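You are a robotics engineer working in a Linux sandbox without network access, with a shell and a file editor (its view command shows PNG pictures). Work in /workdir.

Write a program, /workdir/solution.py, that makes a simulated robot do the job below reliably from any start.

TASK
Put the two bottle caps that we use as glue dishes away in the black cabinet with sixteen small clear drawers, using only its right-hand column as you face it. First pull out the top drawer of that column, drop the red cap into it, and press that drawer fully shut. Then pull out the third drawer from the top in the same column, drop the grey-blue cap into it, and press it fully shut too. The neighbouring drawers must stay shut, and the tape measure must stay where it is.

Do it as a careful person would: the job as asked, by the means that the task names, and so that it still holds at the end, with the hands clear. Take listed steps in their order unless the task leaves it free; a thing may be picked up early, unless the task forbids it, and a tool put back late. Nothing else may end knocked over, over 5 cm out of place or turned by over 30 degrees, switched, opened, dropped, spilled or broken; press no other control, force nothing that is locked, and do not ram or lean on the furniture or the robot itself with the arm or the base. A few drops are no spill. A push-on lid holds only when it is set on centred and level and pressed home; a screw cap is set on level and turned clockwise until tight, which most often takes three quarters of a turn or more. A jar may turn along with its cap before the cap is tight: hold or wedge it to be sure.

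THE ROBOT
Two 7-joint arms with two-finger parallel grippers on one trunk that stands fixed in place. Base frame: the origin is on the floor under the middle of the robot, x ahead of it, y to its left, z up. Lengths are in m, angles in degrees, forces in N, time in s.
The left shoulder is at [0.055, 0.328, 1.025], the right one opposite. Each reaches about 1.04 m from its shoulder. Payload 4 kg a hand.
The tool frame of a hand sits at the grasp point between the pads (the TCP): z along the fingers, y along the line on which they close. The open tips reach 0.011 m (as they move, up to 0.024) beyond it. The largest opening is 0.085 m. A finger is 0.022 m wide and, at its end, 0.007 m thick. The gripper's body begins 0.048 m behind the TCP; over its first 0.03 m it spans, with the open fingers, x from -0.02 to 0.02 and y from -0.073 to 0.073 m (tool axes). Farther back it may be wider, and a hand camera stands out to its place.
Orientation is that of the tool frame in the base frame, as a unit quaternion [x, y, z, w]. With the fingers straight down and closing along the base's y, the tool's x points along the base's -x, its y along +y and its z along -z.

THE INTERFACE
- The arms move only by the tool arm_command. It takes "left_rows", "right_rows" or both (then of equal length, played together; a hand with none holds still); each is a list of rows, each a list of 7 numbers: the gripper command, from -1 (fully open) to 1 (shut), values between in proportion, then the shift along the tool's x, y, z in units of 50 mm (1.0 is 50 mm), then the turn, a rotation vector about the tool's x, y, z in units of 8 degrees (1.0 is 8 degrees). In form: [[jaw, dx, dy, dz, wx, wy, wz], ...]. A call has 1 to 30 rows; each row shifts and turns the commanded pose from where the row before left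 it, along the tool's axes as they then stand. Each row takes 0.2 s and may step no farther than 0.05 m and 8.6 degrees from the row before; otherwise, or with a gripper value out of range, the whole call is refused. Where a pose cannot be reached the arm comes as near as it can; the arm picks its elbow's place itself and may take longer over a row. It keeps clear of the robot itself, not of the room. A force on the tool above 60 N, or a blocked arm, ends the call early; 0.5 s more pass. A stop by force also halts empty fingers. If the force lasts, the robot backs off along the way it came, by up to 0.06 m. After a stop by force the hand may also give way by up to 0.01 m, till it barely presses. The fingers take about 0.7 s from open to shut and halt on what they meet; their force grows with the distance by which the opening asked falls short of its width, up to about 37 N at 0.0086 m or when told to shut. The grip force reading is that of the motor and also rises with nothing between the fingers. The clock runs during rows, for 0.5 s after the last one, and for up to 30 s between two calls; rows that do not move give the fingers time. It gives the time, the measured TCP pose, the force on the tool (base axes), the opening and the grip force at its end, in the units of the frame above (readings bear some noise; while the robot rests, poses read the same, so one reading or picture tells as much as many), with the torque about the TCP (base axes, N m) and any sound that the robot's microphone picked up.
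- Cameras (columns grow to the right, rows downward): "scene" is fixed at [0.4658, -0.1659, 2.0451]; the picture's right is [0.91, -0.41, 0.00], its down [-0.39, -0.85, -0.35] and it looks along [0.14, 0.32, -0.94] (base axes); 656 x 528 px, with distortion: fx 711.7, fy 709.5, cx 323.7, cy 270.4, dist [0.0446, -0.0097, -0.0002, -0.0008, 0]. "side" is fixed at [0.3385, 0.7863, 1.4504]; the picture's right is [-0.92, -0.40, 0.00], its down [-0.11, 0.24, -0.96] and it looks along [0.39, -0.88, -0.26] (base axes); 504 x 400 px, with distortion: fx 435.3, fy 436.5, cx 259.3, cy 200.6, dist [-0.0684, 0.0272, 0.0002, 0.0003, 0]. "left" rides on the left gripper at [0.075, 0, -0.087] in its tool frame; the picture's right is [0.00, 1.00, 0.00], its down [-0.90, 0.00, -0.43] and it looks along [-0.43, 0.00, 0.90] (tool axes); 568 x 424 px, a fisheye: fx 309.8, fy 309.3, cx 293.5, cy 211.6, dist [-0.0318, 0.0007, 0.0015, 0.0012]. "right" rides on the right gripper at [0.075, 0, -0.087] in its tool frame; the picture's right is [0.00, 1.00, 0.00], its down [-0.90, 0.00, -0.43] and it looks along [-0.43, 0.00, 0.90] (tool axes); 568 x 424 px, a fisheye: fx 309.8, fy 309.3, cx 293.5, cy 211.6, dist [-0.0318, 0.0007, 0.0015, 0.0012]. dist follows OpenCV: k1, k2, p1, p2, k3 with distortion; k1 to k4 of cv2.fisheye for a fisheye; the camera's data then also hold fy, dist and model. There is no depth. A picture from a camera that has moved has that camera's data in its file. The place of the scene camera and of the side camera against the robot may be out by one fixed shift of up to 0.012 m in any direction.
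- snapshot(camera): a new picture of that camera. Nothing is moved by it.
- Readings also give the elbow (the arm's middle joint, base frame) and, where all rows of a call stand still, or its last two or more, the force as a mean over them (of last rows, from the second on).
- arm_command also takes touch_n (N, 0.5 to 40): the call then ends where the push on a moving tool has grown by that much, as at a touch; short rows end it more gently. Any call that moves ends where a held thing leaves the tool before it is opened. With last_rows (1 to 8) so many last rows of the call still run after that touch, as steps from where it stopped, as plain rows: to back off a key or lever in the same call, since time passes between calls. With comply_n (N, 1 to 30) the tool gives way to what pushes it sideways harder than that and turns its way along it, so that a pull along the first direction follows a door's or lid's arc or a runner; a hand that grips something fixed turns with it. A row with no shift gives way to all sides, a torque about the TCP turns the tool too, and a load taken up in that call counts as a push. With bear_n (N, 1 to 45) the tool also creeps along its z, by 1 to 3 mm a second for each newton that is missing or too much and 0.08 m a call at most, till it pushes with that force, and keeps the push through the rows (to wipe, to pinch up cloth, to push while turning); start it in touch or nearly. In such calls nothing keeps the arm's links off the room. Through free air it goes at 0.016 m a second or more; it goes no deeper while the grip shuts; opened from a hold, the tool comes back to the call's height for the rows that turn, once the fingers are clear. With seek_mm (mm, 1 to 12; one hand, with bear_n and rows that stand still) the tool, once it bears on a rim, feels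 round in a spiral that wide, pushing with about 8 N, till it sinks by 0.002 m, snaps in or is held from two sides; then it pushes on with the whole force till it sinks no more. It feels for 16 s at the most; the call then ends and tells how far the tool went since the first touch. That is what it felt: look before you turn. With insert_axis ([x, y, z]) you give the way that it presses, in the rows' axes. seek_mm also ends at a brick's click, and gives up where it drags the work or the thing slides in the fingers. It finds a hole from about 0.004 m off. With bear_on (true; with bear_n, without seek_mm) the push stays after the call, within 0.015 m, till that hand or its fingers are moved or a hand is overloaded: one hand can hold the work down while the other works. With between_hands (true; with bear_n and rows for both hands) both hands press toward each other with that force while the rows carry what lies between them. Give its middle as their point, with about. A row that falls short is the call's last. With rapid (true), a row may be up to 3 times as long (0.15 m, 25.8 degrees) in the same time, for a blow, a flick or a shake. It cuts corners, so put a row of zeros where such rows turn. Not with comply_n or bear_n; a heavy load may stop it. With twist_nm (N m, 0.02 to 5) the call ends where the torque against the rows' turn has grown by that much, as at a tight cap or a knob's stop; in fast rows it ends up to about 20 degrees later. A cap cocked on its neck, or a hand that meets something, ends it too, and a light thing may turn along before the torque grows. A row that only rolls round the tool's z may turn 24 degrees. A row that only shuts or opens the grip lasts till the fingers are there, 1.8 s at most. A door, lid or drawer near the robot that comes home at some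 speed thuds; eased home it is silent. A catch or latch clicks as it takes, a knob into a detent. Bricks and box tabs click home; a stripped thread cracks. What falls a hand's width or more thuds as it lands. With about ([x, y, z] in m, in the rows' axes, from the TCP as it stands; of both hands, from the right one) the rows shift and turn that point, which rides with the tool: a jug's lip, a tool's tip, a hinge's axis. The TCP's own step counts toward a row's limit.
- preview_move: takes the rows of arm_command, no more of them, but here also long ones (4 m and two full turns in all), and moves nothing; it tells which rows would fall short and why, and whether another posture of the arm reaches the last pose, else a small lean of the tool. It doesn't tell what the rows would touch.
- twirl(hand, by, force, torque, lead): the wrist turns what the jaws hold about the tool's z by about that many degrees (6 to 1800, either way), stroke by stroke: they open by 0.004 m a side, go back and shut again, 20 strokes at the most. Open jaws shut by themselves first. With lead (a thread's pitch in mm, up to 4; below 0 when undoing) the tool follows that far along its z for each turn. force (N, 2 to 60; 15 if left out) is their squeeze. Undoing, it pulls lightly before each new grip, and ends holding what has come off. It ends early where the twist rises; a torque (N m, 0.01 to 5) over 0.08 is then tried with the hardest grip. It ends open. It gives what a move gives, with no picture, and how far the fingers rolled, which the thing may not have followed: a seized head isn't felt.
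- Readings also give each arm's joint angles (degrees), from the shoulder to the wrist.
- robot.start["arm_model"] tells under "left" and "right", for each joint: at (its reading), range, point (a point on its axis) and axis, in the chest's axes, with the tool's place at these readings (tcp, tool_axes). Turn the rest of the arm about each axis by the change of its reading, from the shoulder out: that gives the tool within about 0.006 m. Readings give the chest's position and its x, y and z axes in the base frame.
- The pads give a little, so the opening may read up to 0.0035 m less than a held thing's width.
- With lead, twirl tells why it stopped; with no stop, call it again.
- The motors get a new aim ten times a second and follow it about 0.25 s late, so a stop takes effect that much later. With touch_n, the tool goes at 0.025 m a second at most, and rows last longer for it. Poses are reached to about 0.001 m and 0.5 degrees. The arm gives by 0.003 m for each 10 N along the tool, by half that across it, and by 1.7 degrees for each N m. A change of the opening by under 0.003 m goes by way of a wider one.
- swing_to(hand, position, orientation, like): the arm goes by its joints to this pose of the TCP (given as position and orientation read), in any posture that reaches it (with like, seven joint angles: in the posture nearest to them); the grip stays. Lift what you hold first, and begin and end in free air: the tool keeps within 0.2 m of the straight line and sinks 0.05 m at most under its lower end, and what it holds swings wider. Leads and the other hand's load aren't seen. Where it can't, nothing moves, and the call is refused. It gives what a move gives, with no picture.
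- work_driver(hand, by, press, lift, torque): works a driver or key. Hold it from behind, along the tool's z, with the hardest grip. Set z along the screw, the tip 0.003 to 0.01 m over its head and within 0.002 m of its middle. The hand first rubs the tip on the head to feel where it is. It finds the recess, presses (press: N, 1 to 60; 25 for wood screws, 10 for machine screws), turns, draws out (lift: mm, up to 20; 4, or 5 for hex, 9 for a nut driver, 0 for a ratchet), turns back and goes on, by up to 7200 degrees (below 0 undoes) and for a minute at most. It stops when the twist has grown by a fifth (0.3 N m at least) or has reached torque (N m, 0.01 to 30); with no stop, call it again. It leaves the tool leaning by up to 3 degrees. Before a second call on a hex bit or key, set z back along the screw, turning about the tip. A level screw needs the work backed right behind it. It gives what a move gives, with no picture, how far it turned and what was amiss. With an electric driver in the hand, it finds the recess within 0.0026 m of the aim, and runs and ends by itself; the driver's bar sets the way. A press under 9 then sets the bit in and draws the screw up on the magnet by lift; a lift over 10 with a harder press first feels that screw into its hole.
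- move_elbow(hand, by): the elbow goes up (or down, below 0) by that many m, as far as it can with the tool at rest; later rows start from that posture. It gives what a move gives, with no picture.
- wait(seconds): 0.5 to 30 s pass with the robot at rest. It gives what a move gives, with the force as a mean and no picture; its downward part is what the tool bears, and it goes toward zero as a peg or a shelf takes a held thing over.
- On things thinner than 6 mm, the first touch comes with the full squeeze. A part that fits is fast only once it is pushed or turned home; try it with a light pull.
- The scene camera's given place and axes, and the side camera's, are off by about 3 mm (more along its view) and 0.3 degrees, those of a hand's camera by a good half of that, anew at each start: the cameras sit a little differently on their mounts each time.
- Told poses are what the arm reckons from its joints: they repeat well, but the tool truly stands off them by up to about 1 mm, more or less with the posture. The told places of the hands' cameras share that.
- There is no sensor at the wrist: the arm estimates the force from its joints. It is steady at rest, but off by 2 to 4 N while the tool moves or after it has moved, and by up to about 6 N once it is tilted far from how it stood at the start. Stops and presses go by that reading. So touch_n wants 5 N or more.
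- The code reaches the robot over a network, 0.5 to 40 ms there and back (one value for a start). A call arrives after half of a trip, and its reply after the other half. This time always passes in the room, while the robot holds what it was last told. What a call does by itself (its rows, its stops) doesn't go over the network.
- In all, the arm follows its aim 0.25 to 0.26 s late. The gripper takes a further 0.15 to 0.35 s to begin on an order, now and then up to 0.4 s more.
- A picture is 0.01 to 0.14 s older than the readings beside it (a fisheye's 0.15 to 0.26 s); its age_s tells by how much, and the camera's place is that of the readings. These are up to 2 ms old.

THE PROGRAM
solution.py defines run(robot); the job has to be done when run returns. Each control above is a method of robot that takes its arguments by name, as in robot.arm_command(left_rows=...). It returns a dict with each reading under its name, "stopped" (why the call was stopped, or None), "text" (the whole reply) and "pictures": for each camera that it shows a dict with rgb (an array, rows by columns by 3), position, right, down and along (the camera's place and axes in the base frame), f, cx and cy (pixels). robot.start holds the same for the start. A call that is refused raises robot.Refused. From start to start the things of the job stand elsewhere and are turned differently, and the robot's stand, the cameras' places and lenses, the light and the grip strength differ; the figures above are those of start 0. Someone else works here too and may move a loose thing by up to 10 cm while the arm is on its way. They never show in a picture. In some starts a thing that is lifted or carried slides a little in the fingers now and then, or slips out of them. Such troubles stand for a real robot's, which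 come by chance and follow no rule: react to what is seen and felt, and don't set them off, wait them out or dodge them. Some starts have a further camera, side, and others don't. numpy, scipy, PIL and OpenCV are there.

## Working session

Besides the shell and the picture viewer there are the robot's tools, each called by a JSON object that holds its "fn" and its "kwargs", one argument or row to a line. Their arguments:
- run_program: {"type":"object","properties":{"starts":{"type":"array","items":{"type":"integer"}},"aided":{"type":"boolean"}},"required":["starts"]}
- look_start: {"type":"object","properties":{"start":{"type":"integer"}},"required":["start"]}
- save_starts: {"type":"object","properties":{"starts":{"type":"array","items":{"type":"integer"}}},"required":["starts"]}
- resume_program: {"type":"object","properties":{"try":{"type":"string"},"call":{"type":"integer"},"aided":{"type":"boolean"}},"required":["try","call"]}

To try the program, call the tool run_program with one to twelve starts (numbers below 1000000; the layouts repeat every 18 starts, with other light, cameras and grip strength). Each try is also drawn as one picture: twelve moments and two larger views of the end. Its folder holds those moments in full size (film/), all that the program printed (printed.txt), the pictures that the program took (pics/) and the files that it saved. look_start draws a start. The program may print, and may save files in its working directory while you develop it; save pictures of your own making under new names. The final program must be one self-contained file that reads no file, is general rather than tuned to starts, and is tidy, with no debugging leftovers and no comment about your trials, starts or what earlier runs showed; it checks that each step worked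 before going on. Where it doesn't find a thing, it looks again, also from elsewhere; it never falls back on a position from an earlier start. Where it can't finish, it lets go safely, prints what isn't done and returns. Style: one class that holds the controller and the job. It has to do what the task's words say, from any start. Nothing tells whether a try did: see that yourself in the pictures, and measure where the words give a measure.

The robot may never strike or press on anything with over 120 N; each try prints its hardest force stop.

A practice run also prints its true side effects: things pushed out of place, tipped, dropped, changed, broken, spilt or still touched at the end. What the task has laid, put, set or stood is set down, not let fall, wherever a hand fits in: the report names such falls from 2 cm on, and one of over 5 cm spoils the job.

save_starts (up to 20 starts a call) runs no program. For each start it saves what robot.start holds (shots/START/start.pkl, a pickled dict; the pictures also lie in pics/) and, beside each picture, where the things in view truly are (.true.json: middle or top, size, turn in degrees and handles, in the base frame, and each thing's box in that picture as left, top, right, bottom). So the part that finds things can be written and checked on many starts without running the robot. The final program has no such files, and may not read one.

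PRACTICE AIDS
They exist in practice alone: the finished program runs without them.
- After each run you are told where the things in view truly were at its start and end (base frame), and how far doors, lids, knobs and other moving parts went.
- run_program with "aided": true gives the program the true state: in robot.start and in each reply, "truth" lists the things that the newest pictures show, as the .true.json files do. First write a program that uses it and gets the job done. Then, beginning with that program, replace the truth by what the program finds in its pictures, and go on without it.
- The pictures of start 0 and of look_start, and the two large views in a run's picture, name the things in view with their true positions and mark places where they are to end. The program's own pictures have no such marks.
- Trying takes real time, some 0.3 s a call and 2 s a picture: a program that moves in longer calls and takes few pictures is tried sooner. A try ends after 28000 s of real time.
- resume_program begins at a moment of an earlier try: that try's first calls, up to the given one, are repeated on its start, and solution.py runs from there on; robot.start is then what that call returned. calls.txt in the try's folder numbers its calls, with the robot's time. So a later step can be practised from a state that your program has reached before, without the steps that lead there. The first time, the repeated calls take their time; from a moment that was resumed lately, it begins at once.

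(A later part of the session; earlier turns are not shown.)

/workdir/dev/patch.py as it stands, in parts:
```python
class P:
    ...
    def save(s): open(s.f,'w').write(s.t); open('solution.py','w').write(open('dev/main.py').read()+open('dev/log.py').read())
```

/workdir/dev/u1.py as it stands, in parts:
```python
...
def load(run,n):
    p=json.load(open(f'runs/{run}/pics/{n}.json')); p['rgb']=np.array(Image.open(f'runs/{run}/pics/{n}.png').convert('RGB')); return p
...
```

{"fn": "run_program", "kwargs": {
  "starts": [102,105,112,117,125]
}}

```text
start 102: the program ran to its end; ended at 234 s after 151 calls; force stops 0; side effects: none; picture: runs/015_start102/film.png
truly, at the start (base frame, m): top right small parts cabinet drawer middle [0.652, 0.175, 1.128], slid to 0.0 (shut 0.0, open 0.125); bottle cap middle [0.361, -0.006, 0.886], turned 143.0 degrees; top right small parts cabinet drawer inside top [0.654, 0.175, 1.111], turned -90.0 degrees; third right small parts cabinet drawer middle [0.652, 0.175, 0.982], slid to 0.0 (shut 0.0, open 0.125); bottle cap middle [0.413, 0.055, 0.886], turned -6.0 degrees; third right small parts cabinet drawer inside top [0.654, 0.175, 0.965], turned -90.0 degrees; second right small parts cabinet drawer middle [0.652, 0.175, 1.055], slid to 0.0 (shut 0.0, open 0.125); top second small parts cabinet drawer middle [0.652, 0.369, 1.128], slid to 0.0 (shut 0.0, open 0.125); top third small parts cabinet drawer middle [0.652, 0.272, 1.128], slid to 0.0 (shut 0.0, open 0.125); second second small parts cabinet drawer middle [0.652, 0.369, 1.055], slid to 0.0 (shut 0.0, open 0.125); second third small parts cabinet drawer middle [0.652, 0.272, 1.055], slid to 0.0 (shut 0.0, open 0.125); top left small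 parts cabinet drawer middle [0.652, 0.466, 1.128], slid to 0.0 (shut 0.0, open 0.125); second left small parts cabinet drawer middle [0.652, 0.466, 1.055], slid to 0.0 (shut 0.0, open 0.125); third second small parts cabinet drawer middle [0.652, 0.369, 0.982], slid to 0.0 (shut 0.0, open 0.125); third third small parts cabinet drawer middle [0.652, 0.272, 0.982], slid to 0.0 (shut 0.0, open 0.125); third left small parts cabinet drawer middle [0.652, 0.466, 0.982], slid to 0.0 (shut 0.0, open 0.125)
truly, at the end (base frame, m): top right small parts cabinet drawer middle [0.652, 0.175, 1.128], slid to -0.0 (shut 0.0, open 0.125); bottle cap middle [0.6, 0.164, 1.117], turned 153.0 degrees; third right small parts cabinet drawer middle [0.652, 0.175, 0.982], slid to -0.0 (shut 0.0, open 0.125); bottle cap middle [0.605, 0.172, 0.971], turned 0.0 degrees; third right small parts cabinet drawer inside top [0.654, 0.175, 0.965], turned -90.0 degrees; second right small parts cabinet drawer middle [0.652, 0.175, 1.055], slid to 0.0 (shut 0.0, open 0.125); top third small parts cabinet drawer middle [0.652, 0.272, 1.128], slid to 0.0 (shut 0.0, open 0.125); second third small parts cabinet drawer middle [0.652, 0.272, 1.055], slid to 0.0 (shut 0.0, open 0.125); third third small parts cabinet drawer middle [0.652, 0.272, 0.982], slid to 0.0 (shut 0.0, open 0.125); top second small parts cabinet drawer middle [0.652, 0.369, 1.128], slid to 0.0 (shut 0.0, open 0.125); second second small parts cabinet drawer middle [0.652, 0.369, 1.055], slid to 0.0 (shut 0.0, open 0.125); bottom right small parts cabinet drawer middle [0.652, 0.175, 0.909], slid to 0.0 (shut 0.0, open 0.125); bottom third small parts cabinet drawer middle [0.652, 0.272, 0.909], slid to 0.0 (shut 0.0, open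 0.125); third second small parts cabinet drawer middle [0.652, 0.369, 0.982], slid to 0.0 (shut 0.0, open 0.125); top chest drawer middle [0.455, 0.14, 0.749], slid to 0.0 (shut 0.0, open 0.343)
truly, parts that move: top right small parts cabinet drawer slides from 0 (shut) to 125 (open) mm: 0 at the start, 0 to 118.6 on the way, -0 at the end; third right small parts cabinet drawer slides from 0 (shut) to 125 (open) mm: 0 at the start, 0 to 119.5 on the way, -0 at the end; second right small parts cabinet drawer slides from 0 (shut) to 125 (open) mm: 0 at the start, 0 to 0 on the way, 0 at the end; top second small parts cabinet drawer slides from 0 (shut) to 125 (open) mm: 0 at the start, 0 to 0 on the way, 0 at the end; top third small parts cabinet drawer slides from 0 (shut) to 125 (open) mm: 0 at the start, 0 to 0 on the way, 0 at the end; second second small parts cabinet drawer slides from 0 (shut) to 125 (open) mm: 0 at the start, 0 to 0 on the way, 0 at the end; second third small parts cabinet drawer slides from 0 (shut) to 125 (open) mm: 0 at the start, 0 to 0 on the way, 0 at the end; top left small parts cabinet drawer slides from 0 (shut) to 125 (open) mm: 0 at the start, 0 to 0 on the way, 0 at the end
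The top drawer is out by 119 mm.
check red [np.float64(0.93), np.float64(0.95), np.float64(0.7)] [-0.096 -0.012]
The red cap lies in the top drawer.
The top drawer is shut.
The third drawer is out by 119 mm.
check grey-blue [np.float64(0.52), 0, 0] [-0.105 -0.001]
The third drawer is shut.
The third drawer is out by 119 mm.
check grey-blue [np.float64(0.94), np.float64(0.95), 0] [-0.091 -0.002]
The grey-blue cap lies in the third drawer.
The third drawer is shut.
Done: both caps are in their drawers, and the drawers are shut.

start 105: the program ran to its end; ended at 233 s after 149 calls; force stops 0; side effects: none; picture: runs/015_start105/film.png
truly, at the start (base frame, m): top right small parts cabinet drawer middle [0.702, 0.125, 1.128], slid to 0.0 (shut 0.0, open 0.125); bottle cap middle [0.512, -0.176, 0.886], turned 25.0 degrees; top right small parts cabinet drawer inside top [0.704, 0.125, 1.111], turned -90.0 degrees; third right small parts cabinet drawer middle [0.702, 0.125, 0.982], slid to 0.0 (shut 0.0, open 0.125); bottle cap middle [0.419, -0.095, 0.886], turned 113.0 degrees; second right small parts cabinet drawer middle [0.702, 0.125, 1.055], slid to 0.0 (shut 0.0, open 0.125); top second small parts cabinet drawer middle [0.702, 0.319, 1.128], slid to 0.0 (shut 0.0, open 0.125); second second small parts cabinet drawer middle [0.702, 0.319, 1.055], slid to 0.0 (shut 0.0, open 0.125); top left small parts cabinet drawer middle [0.702, 0.416, 1.128], slid to 0.0 (shut 0.0, open 0.125); second left small parts cabinet drawer middle [0.702, 0.416, 1.055], slid to 0.0 (shut 0.0, open 0.125); top third small parts cabinet drawer middle [0.702, 0.222, 1.128], slid to 0.0 (shut 0.0, open 0.125); second third small parts cabinet drawer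 middle [0.702, 0.222, 1.055], slid to 0.0 (shut 0.0, open 0.125); third second small parts cabinet drawer middle [0.702, 0.319, 0.982], slid to 0.0 (shut 0.0, open 0.125); third left small parts cabinet drawer middle [0.702, 0.416, 0.982], slid to 0.0 (shut 0.0, open 0.125); third third small parts cabinet drawer middle [0.702, 0.222, 0.982], slid to 0.0 (shut 0.0, open 0.125); bottom second small parts cabinet drawer middle [0.702, 0.319, 0.909], slid to 0.0 (shut 0.0, open 0.125)
truly, at the end (base frame, m): top right small parts cabinet drawer middle [0.702, 0.125, 1.128], slid to -0.0 (shut 0.0, open 0.125); bottle cap middle [0.657, 0.116, 1.117], turned 37.0 degrees; third right small parts cabinet drawer middle [0.702, 0.125, 0.982], slid to -0.0 (shut 0.0, open 0.125); bottle cap middle [0.653, 0.137, 0.971], turned 148.0 degrees; third right small parts cabinet drawer inside top [0.704, 0.125, 0.965], turned -90.0 degrees; second right small parts cabinet drawer middle [0.702, 0.125, 1.055], slid to 0.0 (shut 0.0, open 0.125); top third small parts cabinet drawer middle [0.702, 0.222, 1.128], slid to 0.0 (shut 0.0, open 0.125); second third small parts cabinet drawer middle [0.702, 0.222, 1.055], slid to 0.0 (shut 0.0, open 0.125); third third small parts cabinet drawer middle [0.702, 0.222, 0.982], slid to 0.0 (shut 0.0, open 0.125); top second small parts cabinet drawer middle [0.702, 0.319, 1.128], slid to 0.0 (shut 0.0, open 0.125); second second small parts cabinet drawer middle [0.702, 0.319, 1.055], slid to 0.0 (shut 0.0, open 0.125); bottom right small parts cabinet drawer middle [0.702, 0.125, 0.909], slid to 0.0 (shut 0.0, open 0.125); bottom third small parts cabinet drawer middle [0.702, 0.222, 0.909], slid to 0.0 (shut 0.0, open 0.125); third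 second small parts cabinet drawer middle [0.702, 0.319, 0.982], slid to 0.0 (shut 0.0, open 0.125); top chest drawer middle [0.505, 0.09, 0.749], slid to 0.0 (shut 0.0, open 0.343)
truly, parts that move: top right small parts cabinet drawer slides from 0 (shut) to 125 (open) mm: 0 at the start, 0 to 120.2 on the way, -0 at the end; third right small parts cabinet drawer slides from 0 (shut) to 125 (open) mm: 0 at the start, 0 to 120 on the way, -0 at the end; second right small parts cabinet drawer slides from 0 (shut) to 125 (open) mm: 0 at the start, 0 to 0 on the way, 0 at the end; top second small parts cabinet drawer slides from 0 (shut) to 125 (open) mm: 0 at the start, 0 to 0 on the way, 0 at the end; second second small parts cabinet drawer slides from 0 (shut) to 125 (open) mm: 0 at the start, 0 to 0 on the way, 0 at the end; top left small parts cabinet drawer slides from 0 (shut) to 125 (open) mm: 0 at the start, 0 to 0 on the way, 0 at the end; second left small parts cabinet drawer slides from 0 (shut) to 125 (open) mm: 0 at the start, 0 to 0 on the way, 0 at the end; top third small parts cabinet drawer slides from 0 (shut) to 125 (open) mm: 0 at the start, 0 to 0 on the way, 0 at the end
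The top drawer is out by 120 mm.
check red [np.float64(0.96), np.float64(0.94), np.float64(0.93)] [-0.091 -0.008]
The red cap lies in the top drawer.
The top drawer is shut.
The third drawer is out by 119 mm.
check grey-blue [0, 0, 0] [0. 0.]
The third drawer is shut.
The cap has slipped out of the fingers.
The third drawer is out by 119 mm.
check grey-blue [np.float64(0.85), np.float64(0.92), 0] [-0.095  0.013]
The grey-blue cap lies in the third drawer.
The third drawer is shut.
Done: both caps are in their drawers, and the drawers are shut.

start 112: the program ran to its end; ended at 226 s after 143 calls; force stops 0; side effects: none; picture: runs/015_start112/film.png
truly, at the start (base frame, m): top right small parts cabinet drawer middle [0.752, 0.075, 1.128], slid to 0.0 (shut 0.0, open 0.125); bottle cap middle [0.55, -0.242, 0.886], turned -25.0 degrees; top right small parts cabinet drawer inside top [0.754, 0.075, 1.111], turned -90.0 degrees; third right small parts cabinet drawer middle [0.752, 0.075, 0.982], slid to 0.0 (shut 0.0, open 0.125); bottle cap middle [0.489, -0.082, 0.886], turned -158.0 degrees; second right small parts cabinet drawer middle [0.752, 0.075, 1.055], slid to 0.0 (shut 0.0, open 0.125); top left small parts cabinet drawer middle [0.752, 0.366, 1.128], slid to 0.0 (shut 0.0, open 0.125); top second small parts cabinet drawer middle [0.752, 0.269, 1.128], slid to 0.0 (shut 0.0, open 0.125); second left small parts cabinet drawer middle [0.752, 0.366, 1.055], slid to 0.0 (shut 0.0, open 0.125); second second small parts cabinet drawer middle [0.752, 0.269, 1.055], slid to 0.0 (shut 0.0, open 0.125); third left small parts cabinet drawer middle [0.752, 0.366, 0.982], slid to 0.0 (shut 0.0, open 0.125); third second small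 parts cabinet drawer middle [0.752, 0.269, 0.982], slid to 0.0 (shut 0.0, open 0.125); top third small parts cabinet drawer middle [0.752, 0.172, 1.128], slid to 0.0 (shut 0.0, open 0.125); second third small parts cabinet drawer middle [0.752, 0.172, 1.055], slid to 0.0 (shut 0.0, open 0.125); dust mask middle [0.567, 0.59, 0.832], turned -110.0 degrees; third third small parts cabinet drawer middle [0.752, 0.172, 0.982], slid to 0.0 (shut 0.0, open 0.125)
truly, at the end (base frame, m): top right small parts cabinet drawer middle [0.752, 0.075, 1.128], slid to -0.0 (shut 0.0, open 0.125); bottle cap middle [0.704, 0.085, 1.117], turned -10.0 degrees; third right small parts cabinet drawer middle [0.752, 0.075, 0.982], slid to -0.0 (shut 0.0, open 0.125); bottle cap middle [0.702, 0.062, 0.971], turned -144.0 degrees; third right small parts cabinet drawer inside top [0.754, 0.075, 0.965], turned -90.0 degrees; second right small parts cabinet drawer middle [0.752, 0.075, 1.055], slid to 0.0 (shut 0.0, open 0.125); top third small parts cabinet drawer middle [0.752, 0.172, 1.128], slid to 0.0 (shut 0.0, open 0.125); second third small parts cabinet drawer middle [0.752, 0.172, 1.055], slid to 0.0 (shut 0.0, open 0.125); third third small parts cabinet drawer middle [0.752, 0.172, 0.982], slid to 0.0 (shut 0.0, open 0.125); top second small parts cabinet drawer middle [0.752, 0.269, 1.128], slid to 0.0 (shut 0.0, open 0.125); second second small parts cabinet drawer middle [0.752, 0.269, 1.055], slid to 0.0 (shut 0.0, open 0.125); bottom right small parts cabinet drawer middle [0.752, 0.075, 0.909], slid to 0.0 (shut 0.0, open 0.125); bottom third small parts cabinet drawer middle [0.752, 0.172, 0.909], slid to 0.0 (shut 0.0, open 0.125); third second small parts cabinet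 drawer middle [0.752, 0.269, 0.982], slid to 0.0 (shut 0.0, open 0.125); top chest drawer middle [0.555, 0.04, 0.749], slid to 0.0 (shut 0.0, open 0.343); tape measure middle [0.727, -0.167, 0.913], turned -120.0 degrees
truly, parts that move: top right small parts cabinet drawer slides from 0 (shut) to 125 (open) mm: 0 at the start, 0 to 119.2 on the way, -0 at the end; third right small parts cabinet drawer slides from 0 (shut) to 125 (open) mm: 0 at the start, 0 to 119.4 on the way, -0 at the end; second right small parts cabinet drawer slides from 0 (shut) to 125 (open) mm: 0 at the start, 0 to 0 on the way, 0 at the end; top left small parts cabinet drawer slides from 0 (shut) to 125 (open) mm: 0 at the start, 0 to 0 on the way, 0 at the end; top second small parts cabinet drawer slides from 0 (shut) to 125 (open) mm: 0 at the start, 0 to 0 on the way, 0 at the end; second left small parts cabinet drawer slides from 0 (shut) to 125 (open) mm: 0 at the start, 0 to 0 on the way, 0 at the end; second second small parts cabinet drawer slides from 0 (shut) to 125 (open) mm: 0 at the start, 0 to 0 on the way, 0 at the end; third left small parts cabinet drawer slides from 0 (shut) to 125 (open) mm: 0 at the start, 0 to 0 on the way, 0 at the end
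The top drawer is out by 119 mm.
check red [np.float64(0.97), 0, 0] [-0.092  0.012]
The red cap lies in the top drawer.
The top drawer is shut.
The third drawer is out by 119 mm.
check grey-blue [0, 0, 0] [0. 0.]
The third drawer is shut.
The third drawer is out by 119 mm.
check grey-blue [np.float64(0.94), np.float64(0.94), np.float64(0.62)] [-0.095 -0.011]
The grey-blue cap lies in the third drawer.
The third drawer is shut.
Done: both caps are in their drawers, and the drawers are shut.

start 117: the program ran to its end; ended at 223 s after 143 calls; force stops 0; side effects: none; picture: runs/015_start117/film.png
truly, at the start (base frame, m): top right small parts cabinet drawer middle [0.752, 0.075, 1.128], slid to 0.0 (shut 0.0, open 0.125); bottle cap middle [0.523, -0.159, 0.886], turned -178.0 degrees; top right small parts cabinet drawer inside top [0.754, 0.075, 1.111], turned -90.0 degrees; third right small parts cabinet drawer middle [0.752, 0.075, 0.982], slid to 0.0 (shut 0.0, open 0.125); bottle cap middle [0.525, -0.027, 0.886], turned -85.0 degrees; second right small parts cabinet drawer middle [0.752, 0.075, 1.055], slid to 0.0 (shut 0.0, open 0.125); top left small parts cabinet drawer middle [0.752, 0.366, 1.128], slid to 0.0 (shut 0.0, open 0.125); top second small parts cabinet drawer middle [0.752, 0.269, 1.128], slid to 0.0 (shut 0.0, open 0.125); second left small parts cabinet drawer middle [0.752, 0.366, 1.055], slid to 0.0 (shut 0.0, open 0.125); second second small parts cabinet drawer middle [0.752, 0.269, 1.055], slid to 0.0 (shut 0.0, open 0.125); third left small parts cabinet drawer middle [0.752, 0.366, 0.982], slid to 0.0 (shut 0.0, open 0.125); third second small parts cabinet drawer middle [0.752, 0.269, 0.982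], slid to 0.0 (shut 0.0, open 0.125); top third small parts cabinet drawer middle [0.752, 0.172, 1.128], slid to 0.0 (shut 0.0, open 0.125); second third small parts cabinet drawer middle [0.752, 0.172, 1.055], slid to 0.0 (shut 0.0, open 0.125); dust mask middle [0.567, 0.59, 0.832], turned -110.0 degrees; third third small parts cabinet drawer middle [0.752, 0.172, 0.982], slid to 0.0 (shut 0.0, open 0.125)
truly, at the end (base frame, m): top right small parts cabinet drawer middle [0.752, 0.075, 1.128], slid to -0.0 (shut 0.0, open 0.125); bottle cap middle [0.8, 0.071, 1.117], turned -170.0 degrees; third right small parts cabinet drawer middle [0.752, 0.075, 0.982], slid to -0.0 (shut 0.0, open 0.125); bottle cap middle [0.701, 0.079, 0.971], turned -62.0 degrees; third right small parts cabinet drawer inside top [0.754, 0.075, 0.965], turned -90.0 degrees; second right small parts cabinet drawer middle [0.752, 0.075, 1.055], slid to 0.0 (shut 0.0, open 0.125); top third small parts cabinet drawer middle [0.752, 0.172, 1.128], slid to 0.0 (shut 0.0, open 0.125); second third small parts cabinet drawer middle [0.752, 0.172, 1.055], slid to 0.0 (shut 0.0, open 0.125); top second small parts cabinet drawer middle [0.752, 0.269, 1.128], slid to 0.0 (shut 0.0, open 0.125); third third small parts cabinet drawer middle [0.752, 0.172, 0.982], slid to 0.0 (shut 0.0, open 0.125); tape measure middle [0.694, -0.12, 0.913], turned -120.0 degrees; second second small parts cabinet drawer middle [0.752, 0.269, 1.055], slid to 0.0 (shut 0.0, open 0.125); bottom right small parts cabinet drawer middle [0.752, 0.075, 0.909], slid to 0.0 (shut 0.0, open 0.125); bottom third small parts cabinet drawer middle [0.752, 0.172, 0.909], slid to 0.0 (shut 0.0, open 0.125); third second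 small parts cabinet drawer middle [0.752, 0.269, 0.982], slid to 0.0 (shut 0.0, open 0.125); top chest drawer middle [0.555, 0.04, 0.749], slid to 0.0 (shut 0.0, open 0.343)
truly, parts that move: top right small parts cabinet drawer slides from 0 (shut) to 125 (open) mm: 0 at the start, 0 to 120.1 on the way, -0 at the end; third right small parts cabinet drawer slides from 0 (shut) to 125 (open) mm: 0 at the start, 0 to 119.5 on the way, -0 at the end; second right small parts cabinet drawer slides from 0 (shut) to 125 (open) mm: 0 at the start, 0 to 0 on the way, 0 at the end; top left small parts cabinet drawer slides from 0 (shut) to 125 (open) mm: 0 at the start, 0 to 0 on the way, 0 at the end; top second small parts cabinet drawer slides from 0 (shut) to 125 (open) mm: 0 at the start, 0 to 0 on the way, 0 at the end; second left small parts cabinet drawer slides from 0 (shut) to 125 (open) mm: 0 at the start, 0 to 0 on the way, 0 at the end; second second small parts cabinet drawer slides from 0 (shut) to 125 (open) mm: 0 at the start, 0 to 0 on the way, 0 at the end; third left small parts cabinet drawer slides from 0 (shut) to 125 (open) mm: 0 at the start, 0 to 0 on the way, 0 at the end
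The top drawer is out by 119 mm.
check red [np.float64(0.95), 0, np.float64(0.95)] [-0.095  0.007]
The red cap lies in the top drawer.
The top drawer is shut.
The third drawer is out by 118 mm.
check grey-blue [0, 0, 0] [0. 0.]
The third drawer is shut.
The third drawer is out by 120 mm.
check grey-blue [np.float64(0.92), np.float64(0.92), 0] [-0.095  0.006]
The grey-blue cap lies in the third drawer.
The third drawer is shut.
Done: both caps are in their drawers, and the drawers are shut.

start 125: the program ran to its end; ended at 123 s after 81 calls; force stops 0; side effects: none; picture: runs/015_start125/film.png
truly, at the start (base frame, m): top right small parts cabinet drawer middle [0.652, 0.175, 1.128], slid to 0.0 (shut 0.0, open 0.125); bottle cap middle [0.39, -0.031, 0.886], turned -45.0 degrees; top right small parts cabinet drawer inside top [0.654, 0.175, 1.111], turned -90.0 degrees; third right small parts cabinet drawer middle [0.652, 0.175, 0.982], slid to 0.0 (shut 0.0, open 0.125); bottle cap middle [0.313, 0.104, 0.886], turned -153.0 degrees; third right small parts cabinet drawer inside top [0.654, 0.175, 0.965], turned -90.0 degrees; second right small parts cabinet drawer middle [0.652, 0.175, 1.055], slid to 0.0 (shut 0.0, open 0.125); top second small parts cabinet drawer middle [0.652, 0.369, 1.128], slid to 0.0 (shut 0.0, open 0.125); top third small parts cabinet drawer middle [0.652, 0.272, 1.128], slid to 0.0 (shut 0.0, open 0.125); second second small parts cabinet drawer middle [0.652, 0.369, 1.055], slid to 0.0 (shut 0.0, open 0.125); second third small parts cabinet drawer middle [0.652, 0.272, 1.055], slid to 0.0 (shut 0.0, open 0.125); top left small parts cabinet drawer middle [0.652, 0.466, 1.128], slid to 0.0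 (shut 0.0, open 0.125); second left small parts cabinet drawer middle [0.652, 0.466, 1.055], slid to 0.0 (shut 0.0, open 0.125); third second small parts cabinet drawer middle [0.652, 0.369, 0.982], slid to 0.0 (shut 0.0, open 0.125); third third small parts cabinet drawer middle [0.652, 0.272, 0.982], slid to 0.0 (shut 0.0, open 0.125); third left small parts cabinet drawer middle [0.652, 0.466, 0.982], slid to 0.0 (shut 0.0, open 0.125)
truly, at the end (base frame, m): top right small parts cabinet drawer middle [0.652, 0.175, 1.128], slid to -0.0 (shut 0.0, open 0.125); bottle cap middle [0.13, 0.134, 0.052], turned 21.0 degrees; third right small parts cabinet drawer middle [0.652, 0.175, 0.982], slid to 0.0 (shut 0.0, open 0.125); bottle cap middle [0.311, 0.105, 0.886], turned -155.0 degrees; third right small parts cabinet drawer inside top [0.654, 0.175, 0.965], turned -90.0 degrees; second right small parts cabinet drawer middle [0.652, 0.175, 1.055], slid to 0.0 (shut 0.0, open 0.125); top third small parts cabinet drawer middle [0.652, 0.272, 1.128], slid to 0.0 (shut 0.0, open 0.125); second third small parts cabinet drawer middle [0.652, 0.272, 1.055], slid to 0.0 (shut 0.0, open 0.125); top second small parts cabinet drawer middle [0.652, 0.369, 1.128], slid to 0.0 (shut 0.0, open 0.125); third third small parts cabinet drawer middle [0.652, 0.272, 0.982], slid to 0.0 (shut 0.0, open 0.125); second second small parts cabinet drawer middle [0.652, 0.369, 1.055], slid to 0.0 (shut 0.0, open 0.125); tape measure middle [0.627, 0.035, 0.913], turned -120.0 degrees; bottom right small parts cabinet drawer middle [0.652, 0.175, 0.909], slid to 0.0 (shut 0.0, open 0.125); bottom third small parts cabinet drawer middle [0.652, 0.272, 0.909], slid to 0.0 (shut 0.0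, open 0.125); third second small parts cabinet drawer middle [0.652, 0.369, 0.982], slid to 0.0 (shut 0.0, open 0.125); top chest drawer middle [0.455, 0.14, 0.749], slid to 0.0 (shut 0.0, open 0.343)
truly, parts that move: top right small parts cabinet drawer slides from 0 (shut) to 125 (open) mm: 0 at the start, 0 to 119.5 on the way, -0 at the end; third right small parts cabinet drawer slides from 0 (shut) to 125 (open) mm: 0 at the start, 0 to 0 on the way, 0 at the end; second right small parts cabinet drawer slides from 0 (shut) to 125 (open) mm: 0 at the start, 0 to 0 on the way, 0 at the end; top second small parts cabinet drawer slides from 0 (shut) to 125 (open) mm: 0 at the start, 0 to 0 on the way, 0 at the end; top third small parts cabinet drawer slides from 0 (shut) to 125 (open) mm: 0 at the start, 0 to 0 on the way, 0 at the end; second second small parts cabinet drawer slides from 0 (shut) to 125 (open) mm: 0 at the start, 0 to 0 on the way, 0 at the end; second third small parts cabinet drawer slides from 0 (shut) to 125 (open) mm: 0 at the start, 0 to 0 on the way, 0 at the end; top left small parts cabinet drawer slides from 0 (shut) to 125 (open) mm: 0 at the start, 0 to 0 on the way, 0 at the end
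The top drawer is out by 119 mm.
The cap has slipped out of the fingers.
check red [0, 0, 0] [0. 0.]
check red [0, 0, 0] [0. 0.]
The top drawer is shut.
Stopped: the red cap is nowhere to be seen.
Not done: the red cap is not shut away in the top drawer.
Not done: the grey-blue cap is not shut away in the third drawer.
```

```bash
cd /workdir && cp dev/main.py solution.py && ls runs/015_start125 | tr '\n' ' ' && grep -n "" runs/015_start125/log.txt | sed -n '20,75p' | cut -c1-260
```

```text
01_find_cabinet.pkl 02_measure_cabinet.pkl 03_views.pkl 04_views.pkl 05_line_up.pkl 06_line_up.pkl 07_seen_in_drawer.pkl 08_seen_in_drawer.pkl 09_seen_in_drawer.pkl 10_views.pkl 11_views.pkl 12_views.pkl 13_views.pkl 14_views.pkl 15_views.pkl 16_seen_in_drawer.pkl 17_seen_in_drawer.pkl 18_seen_in_drawer.pkl 19_views.pkl 20_views.pkl 21_views.pkl 22_views.pkl 23_views.pkl 24_views.pkl calls.txt film film.png log.txt pics printed.txt solution.py 20:  32.9   mv [-0.1436  0.      0.008 ] p45 y-0 {'comply_n': 4} err [-0.5 -0.5 -0.1] F [1.9, 1.3, -0.4] w 0.0556 q [ -51   27 -124  112   66   78   94] elb [0.17 0.48 1.4 ]  
21:  34.2 set_fingers [0.072] -> None (0.0725, 0.0)
22:  35.2   mv [-0.1806  0.      0.007 ] p45 y-0  err [0.4 0.6 0.3] F [3.2, -1.5, 0.1] w 0.0725 q [ -53   27 -133  116   65   82   90] elb [0.16 0.49 1.4 ]  
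23:  35.2 pull_out [0] -> True 
24:  35.2 open_drawer [0] -> None ('origin', array([0.5787, 0.1743, 1.1433]))
25:  37.6   mv [-0.27  -0.17  -0.013] p22 y-0  err [ 0.1 -1.2 -0.2] F [0.7, -0.6, 0.7] w 0.0853 q [ -56  -16 -103   88    1   74  131] elb [-0.02  0.24  1.43]  
26:  37.6 look 3 left
27:  38.4   mv [-0.27  -0.17  -0.013] p22 y-0  err [-0.2  0.2  0.3] F [0.7, 0.5, 0.6] w 0.0853 q [ -56  -15 -103   88    2   74  131] elb [-0.02  0.24  1.43]  
28:  38.4 look 4 left
29:  38.4 note_things ['red'] -> True ({'red': array([ 0.3898, -0.0321,  0.8863]), 'grey-blue': array([0.3132, 0.1034, 0.8863])}, 'tape', array([0.6168, 0.0314, 0.9113]))
30:  38.4 plan_grasp ['red'] -> True ('room', np.float64(0.08263279865640226), 'way', array([ 0., -0., -1.]))
31:  40.6   mv [-0.1896 -0.207  -0.1493] p18 y-12  err [ 0.6 -0.4 -0.7] F [0.3, 0.0, 1.3] w 0.0525 q [ -88  -27 -122   96  -18   53  161] elb [0.04 0.13 1.4 ]  
32:  40.6 look 5 left
33:  40.6 note_things ['red'] -> True ({'red': array([ 0.3904, -0.0323,  0.8863]), 'grey-blue': array([0.3132, 0.1034, 0.8863])}, 'tape', array([0.6168, 0.0314, 0.9113]))
34:  43.4   mv [-0.1889 -0.2072 -0.2043] p18 y-12 {'touch_n': 8} err [-0.5 -0.3  0.3] F [1.2, -0.6, 1.2] w 0.0525 q [ -90  -31 -125  102  -23   44  164] elb [0.05 0.11 1.38]  
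35:  43.4 look 6 left
36:  43.4 note_things ['red'] -> True ({'red': array([ 0.3893, -0.031 ,  0.8863]), 'grey-blue': array([0.3132, 0.1034, 0.8863])}, 'tape', array([0.6168, 0.0314, 0.9113]))
37:  43.4 line_up ['red'] -> True 
38:  45.2   mv [-0.19   -0.206  -0.2303] p18 y-12 {'touch_n': 7} err [-0.1 -0.6  0.4] F [0.9, -0.1, 2.3] w 0.0525 q [ -94  -32 -130  104  -22   40  163] elb [0.06 0.1  1.38]  
39:  47.4   mv [-0.19   -0.206  -0.2593] p18 y-11 {'touch_n': 6} err [-0.7 -1.1 18.9] F [-0.5, -1.1, 2.7] w 0.0525 q [ -96  -32 -133  105  -21   38  162] elb [0.07 0.1  1.38] NOK stopped in row 8 (left hand): the force on the tool changed by as much as was ask
40:  47.4 press [6] -> True 
41:  48.1   mv [-0.19   -0.206  -0.2359] p18 y-12  err [ 0.6 -0.1 -0.5] F [0.2, -0.6, 2.0] w 0.0525 q [ -95  -31 -133  105  -21   38  162] elb [0.06 0.11 1.38]  
42:  49.6 set_fingers [0.0] -> None (0.0304, 26.9)
43:  51.1   mv [-0.19   -0.206  -0.1493] p18 y-12  err [-0.2  1.2  0.8] F [-1.2, 0.5, 0.9] w 0.0304 q [ -91  -25 -127   97  -14   52  158] elb [0.05 0.15 1.4 ]  
44:  51.1 grasp_cap [] -> True ('origin', array([0.5787, 0.1743, 1.1422]))
45:  53.5   mv [-0.133  -0.125   0.0715] p18 y-5  err [ 0.1 -1.2  0.1] F [0.5, -1.4, 1.3] w 0.0304 q [-103  -19 -121   63  -11   89  162] elb [0.08 0.19 1.42]  
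46:  56.7 set_fingers [0.0304] -> None (0.0309, 0.0)
47:  56.7   mv [-0.078   0.      0.0715] p18 y-0  err [-1.7 -1.7  0.7] F [2.5, -2.6, 0.7] w 0.0309 q [-116  -17 -117   66  -14   88  175] elb [0.1  0.21 1.43] NOK None 
48:  58.2   mv [-0.078   0.      0.1165] p18 y-0  err [ 0.2  0.6 -0.9] F [1.2, -0.7, -1.8] w 0.0853 q [-123  -18 -121   56  -15   96  175] elb [0.12 0.21 1.42]  
49:  58.2 look 7 left
50:  59.4   mv [-0.07    0.      0.1765] p18 y-0  err [ 0.  -0.3  1.1] F [0.3, 1.1, 1.1] w 0.0853 q [-139  -23 -127   33  -22  113  175] elb [0.18 0.21 1.41]  
51:  59.4 look 8 left
52:  60.9   mv [-0.12    0.      0.0765] p18 y-0  err [-0.3  0.4 -0.9] F [1.7, -1.8, 0.5] w 0.0853 q [-110   -8 -124   72   -3   86  166] elb [0.07 0.26 1.44]  
53:  60.9 look 9 left
54:  60.9 deliver ['red', 0] -> False 
55:  63.3   mv [-0.27  -0.17  -0.013] p22 y-0  err [-0.2  0.3  0.3] F [0.1, 0.2, -0.5] w 0.0853 q [ -79   -7 -138   89   15   74  118] elb [0.03 0.28 1.44]  
56:  63.3 look 10 left
57:  63.3 note_things ['red'] -> False ({'grey-blue': array([0.3099, 0.1015, 0.8852])}, 'tape', array([0.6252, 0.0288, 0.9102]))
58:  65.1   mv [-0.25  -0.28  -0.063] p30 y-15  err [-0.6  0.4  0.2] F [0.5, 0.9, 1.5] w 0.0853 q [ -82  -18 -142   90   13   56  127] elb [0.03 0.2  1.42]  
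59:  65.1 look 11 left
60:  65.1 note_things ['red'] -> False ({'grey-blue': array([0.3155, 0.1006, 0.8852])}, 'tape', array([0.6237, 0.0234, 0.9102]))
61:  68.3   mv [-0.25   0.05  -0.043] p25 y-0  err [-0.5 -0.6 -0.4] F [2.0, -2.3, -0.4] w 0.0853 q [ -84   26 -143  116   38   74  113] elb [0.06 0.51 1.41]  
62:  68.3 look 12 left
63:  68.3 note_things ['red'] -> False ({'grey-blue': array([0.3106, 0.1086, 0.8852])}, 'tape', array([0.6237, 0.0234, 0.9102]))
64:  70.5   mv [-0.24  -0.12  -0.143] p35 y25  err [ 1.7  0.5 -1.1] F [-0.4, -1.4, 0.0] w 0.0853 q [ -84  -19 -143  108   29   58   78] elb [0.03 0.19 1.42]  
65:  70.5 look 13 left
66:  70.5 note_things ['red'] -> False ({'grey-blue': array([0.312 , 0.0997, 0.8852])}, 'tape', array([0.6237, 0.0234, 0.9102]))
67:  73.8   mv [-0.25   0.22  -0.043] p25 y10  err [1.8 0.8 0. ] F [1.0, -2.0, -1.5] w 0.0853 q [ -92   47 -143  118   49   90  117] elb [0.03 0.64 1.31]  
68:  73.8 look 14 left
69:  73.8 note_things ['red'] -> False ({'grey-blue': array([0.311 , 0.1038, 0.8852])}, 'tape', array([0.6147, 0.0485, 0.9102]))
70:  73.8 look 15 scene
71:  73.8 note_things ['red'] -> False ({'grey-blue': array([0.3106, 0.1064, 0.8852])}, 'tape', array([0.6247, 0.0351, 0.9102]))
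72:  76.2   mv [-0.2482  0.2208  0.1165] p25 y-0  err [ 0.3 -2.   0.3] F [1.2, -2.5, 0.5] w 0.0853 q [ -94   37 -147   86   42  106  143] elb [0.02 0.58 1.36]  
73:  79.6   mv [-0.078   0.      0.1165] p18 y-0  err [0.9 0.7 0.4] F [-0.2, 0.1, -0.1] w 0.0853 q [-16  24 -76  55  39 103 138] elb [0.22 0.39 1.41]  
74:  79.6 look 16 left
75:  81.5   mv [-0.07    0.      0.1765] p18 y-0  err [ 0.1  0.1 -0.2] F [-0.9, -1.6, 0.5] w 0.0853 q [  1  27 -69  32  48 117 146] elb [0.25 0.34 1.4 ]  
```

View /workdir/runs/015_start125/film.png

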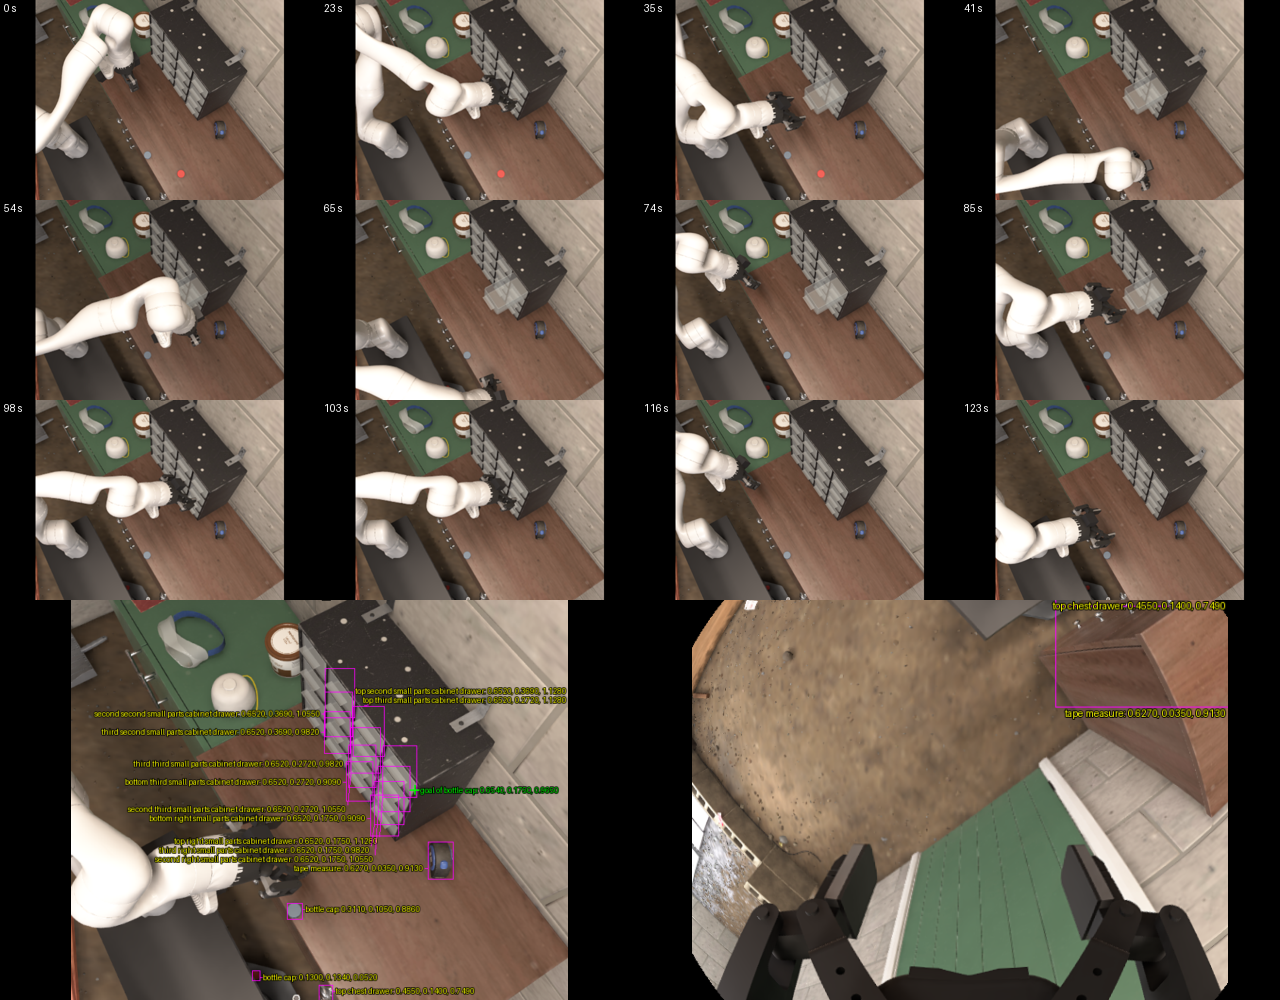

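```bash
cd /workdir && ls runs/015_start117/*.pkl | xargs -n1 basename | tr '\n' ' '; echo; awk '/seen_in|lower_and|look [7-9] |deliver/ {f=1} f' runs/015_start117/log.txt | head -34 | cut -c1-150; python3 - <<'EOF'
import pickle,cv2,glob,numpy as np
from PIL import Image
fs=sorted(glob.glob('runs/015_start117/*_seen_in_drawer.pkl'))
fs=fs[:3]+[fs[4]]
ims=[]
for f in fs:
    a=pickle.load(open(f,'rb'))['pic']['rgb'][:,90:490].copy()
    cv2.putText(a,f.split('/')[-1][:2],(4,20),0,0.7,(255,255,0),2); ims.append(a)
Image.fromarray(np.hstack(ims)).save('/tmp/t.png')
EOF
```

```text
01_find_cabinet.pkl 02_measure_cabinet.pkl 03_views.pkl 04_views.pkl 05_line_up.pkl 06_line_up.pkl 07_seen_in_drawer.pkl 08_seen_in_drawer.pkl 09_seen_in_drawer.pkl 10_views.pkl 11_line_up.pkl 12_line_up.pkl 13_views.pkl 14_seen_in_drawer.pkl 15_seen_in_drawer.pkl 16_seen_in_drawer.pkl 17_views.pkl 18_line_up.pkl 19_line_up.pkl 20_views.pkl 21_line_up.pkl 22_line_up.pkl 23_seen_in_drawer.pkl 24_seen_in_drawer.pkl 25_seen_in_drawer.pkl 
  62.5 look 7 left
  63.9   mv [-0.07    0.      0.1765] p36 y-0  err [-0.3  0.1  0.9] F [-1.4, -1.3, 0.5] w 0.0851 q [ 16  33 -65  32  66 101 139] elb [0.28 0.28 1.38] 
  63.9 look 8 left
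  65.3   mv [-0.12    0.      0.0765] p18 y-0  err [-0.2 -0.5 -0.5] F [0.5, -2.3, 0.3] w 0.0851 q [  8  37 -71  43  54 106 131] elb [0.3  0.3  1.37]  
  65.3 look 9 left
  65.3 deliver ['red', 0] -> True 
  67.2   mv [-0.1806  0.      0.076 ] p45 y-0  err [ 0.2 -0.3 -0.3] F [-0.8, -0.1, -0.9] w 0.0722 q [-13  15 -79  86  57  74 108] elb [0.16 0.36 1.43]
  68.3   mv [-0.1806  0.      0.007 ] p45 y-0  err [-0.2 -0.1  0. ] F [-0.6, 0.2, -0.5] w 0.0722 q [-11  17 -76  98  62  67  98] elb [0.17 0.36 1.43] 
  75.5   mv [-0.0286  0.      0.007 ] p45 y-0 {'touch_n': 10} err [2.2 0.8 0.4] F [-0.7, -0.4, -0.1] w 0.0722 q [ -3  33 -66  78  72  68 110] elb [0.2
  77.5   mv [0.0004 0.     0.007 ] p45 y-0 {'touch_n': 10} err [-20.    0.   -0.8] F [-1.4, -0.4, -0.7] w 0.0722 q [ -2  34 -65  77  72  68 111] elb [
  77.5 press [10] -> True 
  78.7   mv [-0.0556  0.      0.007 ] p45 y-0  err [0.6 0.9 0.5] F [-1.1, 0.4, -1.9] w 0.0722 q [ -5  30 -67  83  70  66 107] elb [0.26 0.36 1.39]  
  78.7 shut_drawer [0] -> None 
  81.2   mv [-0.27  -0.17  -0.013] p22 y-0  err [-0.2  0.2 -0.5] F [0.7, -0.1, -0.9] w 0.0851 q [ 30  36 -66  63  55  96  98] elb [0.28 0.21 1.37]  
  81.2 look 10 left
  81.2 note_things ['grey-blue'] -> True ({'grey-blue': array([ 0.5259, -0.0252,  0.8856])}, 'tape', array([ 0.6926, -0.1199,  0.9106]))
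  81.2 plan_grasp ['grey-blue'] -> True ('room', np.float64(0.11529419197515005), 'way', array([ 0., -0., -1.]))
  83.6   mv [-0.1547 -0.0994 -0.1493] p18 y-2  err [ 0.5 -1.2 -0.4] F [-1.1, -2.3, 0.2] w 0.0522 q [ 11  45 -65  77  58  77 104] elb [0.35 0.28 1.32] 
  83.6 look 11 left
  83.6 note_things ['grey-blue'] -> True ({'grey-blue': array([ 0.5287, -0.0263,  0.8856])}, 'tape', array([ 0.6926, -0.1199,  0.9106]))
  86.5   mv [-0.1519 -0.1004 -0.2043] p18 y-2 {'touch_n': 8} err [-1.2  0.5 -0.3] F [-0.2, -0.9, 1.1] w 0.0522 q [ 11  49 -63  83  62  71  99] elb [0.
  86.5 look 12 left
  86.5 note_things ['grey-blue'] -> True ({'grey-blue': array([ 0.5278, -0.0256,  0.8856])}, 'tape', array([ 0.6926, -0.1199,  0.9106]))
  86.5 line_up ['grey-blue'] -> True 
  88.5   mv [-0.1528 -0.0998 -0.2303] p18 y-2 {'touch_n': 7} err [0.7 0.2 0.3] F [0.6, -0.1, 0.0] w 0.0522 q [ 12  50 -61  84  64  70  98] elb [0.38 0
  90.7   mv [-0.1528 -0.0998 -0.2593] p18 y-2 {'touch_n': 6} err [ 0.6 -0.7 20. ] F [-1.2, 0.3, -1.1] w 0.0522 q [ 12  51 -62  85  65  69  96] elb [0.
  90.7 press [6] -> True 
  91.4   mv [-0.1528 -0.0998 -0.2348] p18 y-2  err [-0.4  0.4 -0.5] F [-0.6, -0.9, -0.1] w 0.0522 q [ 12  51 -62  84  64  70  96] elb [0.38 0.27 1.29]
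  92.7 set_fingers [0.0] -> None (0.0303, 27.8)
  94.2   mv [-0.1528 -0.0998 -0.1493] p18 y-2  err [0.6 0.2 1.4] F [0.1, 0.1, 0.5] w 0.0303 q [ 12  45 -65  76  58  78 105] elb [0.35 0.28 1.32]  
  94.2 grasp_cap [] -> True ('origin', array([0.6788, 0.0742, 1.1426]))
  94.2 plan_grasp ['grey-blue'] -> True ('room', np.float64(0.030337522517734007), 'way', array([ 0.,  0., -1.]))
  95.9   mv [-0.0752  0.0003 -0.149 ] p24 y10  err [ 0.4  0.3 -1.1] F [-1.5, -0.4, -0.3] w 0.0303 q [  2  43 -61  80  62  73 100] elb [0.35 0.33 1.33]
  99.6   mv [-0.0752  0.0003 -0.227 ] p24 y10 {'touch_n': 6} err [-0.1 -0.2 -0.4] F [1.7, -1.7, -3.1] w 0.0303 q [  3  48 -56  87  68  64  93] elb [0.
```

View /tmp/t.png

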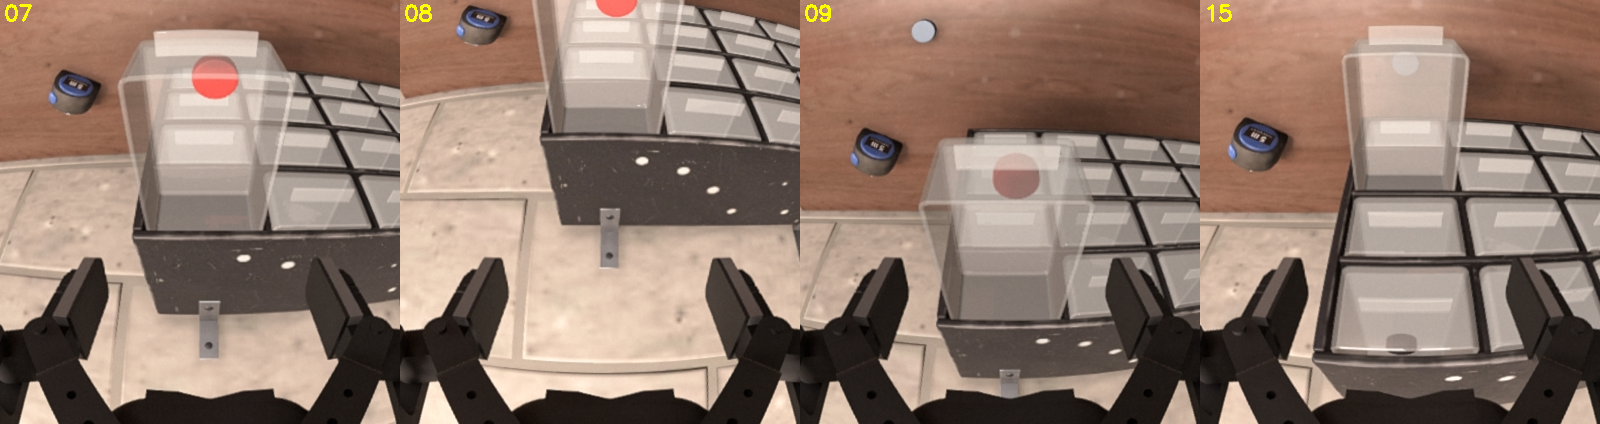

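```bash
cd /workdir && md5sum solution.py dev/main.py && diff dev/main_v3.py solution.py; tail -3 solution.py; awk 'length>120' solution.py | wc -l
```

```text
c300efb6e47349881807c288ce5eafa1  solution.py
c300efb6e47349881807c288ce5eafa1  dev/main.py
809a810
>         Behind a drawer's milky wall a cap keeps little colour; there it has to be dark as well.
811a813
>         in_drawer = level > TABLE
815c817
<             tint, cuts, least_step = blue - red, np.arange(-0.21, 0.11, 0.015), 0.06
---
>             tint, cuts, least_step = blue - red, np.arange(-0.21, 0.11, 0.005 if in_drawer else 0.015), 0.06
823c825,827
<                 stands_out = np.median(tint[blob]) - np.median(tint[ring]) > least_step
---
>                 step = np.median(tint[blob]) - np.median(tint[ring])
>                 dark = np.median(light[blob]) < 0.95 * np.median(light[ring])
>                 stands_out = step > least_step or (in_drawer and dark and step > 0.015)

def run(robot):
    CapStower(robot).run()
0
```

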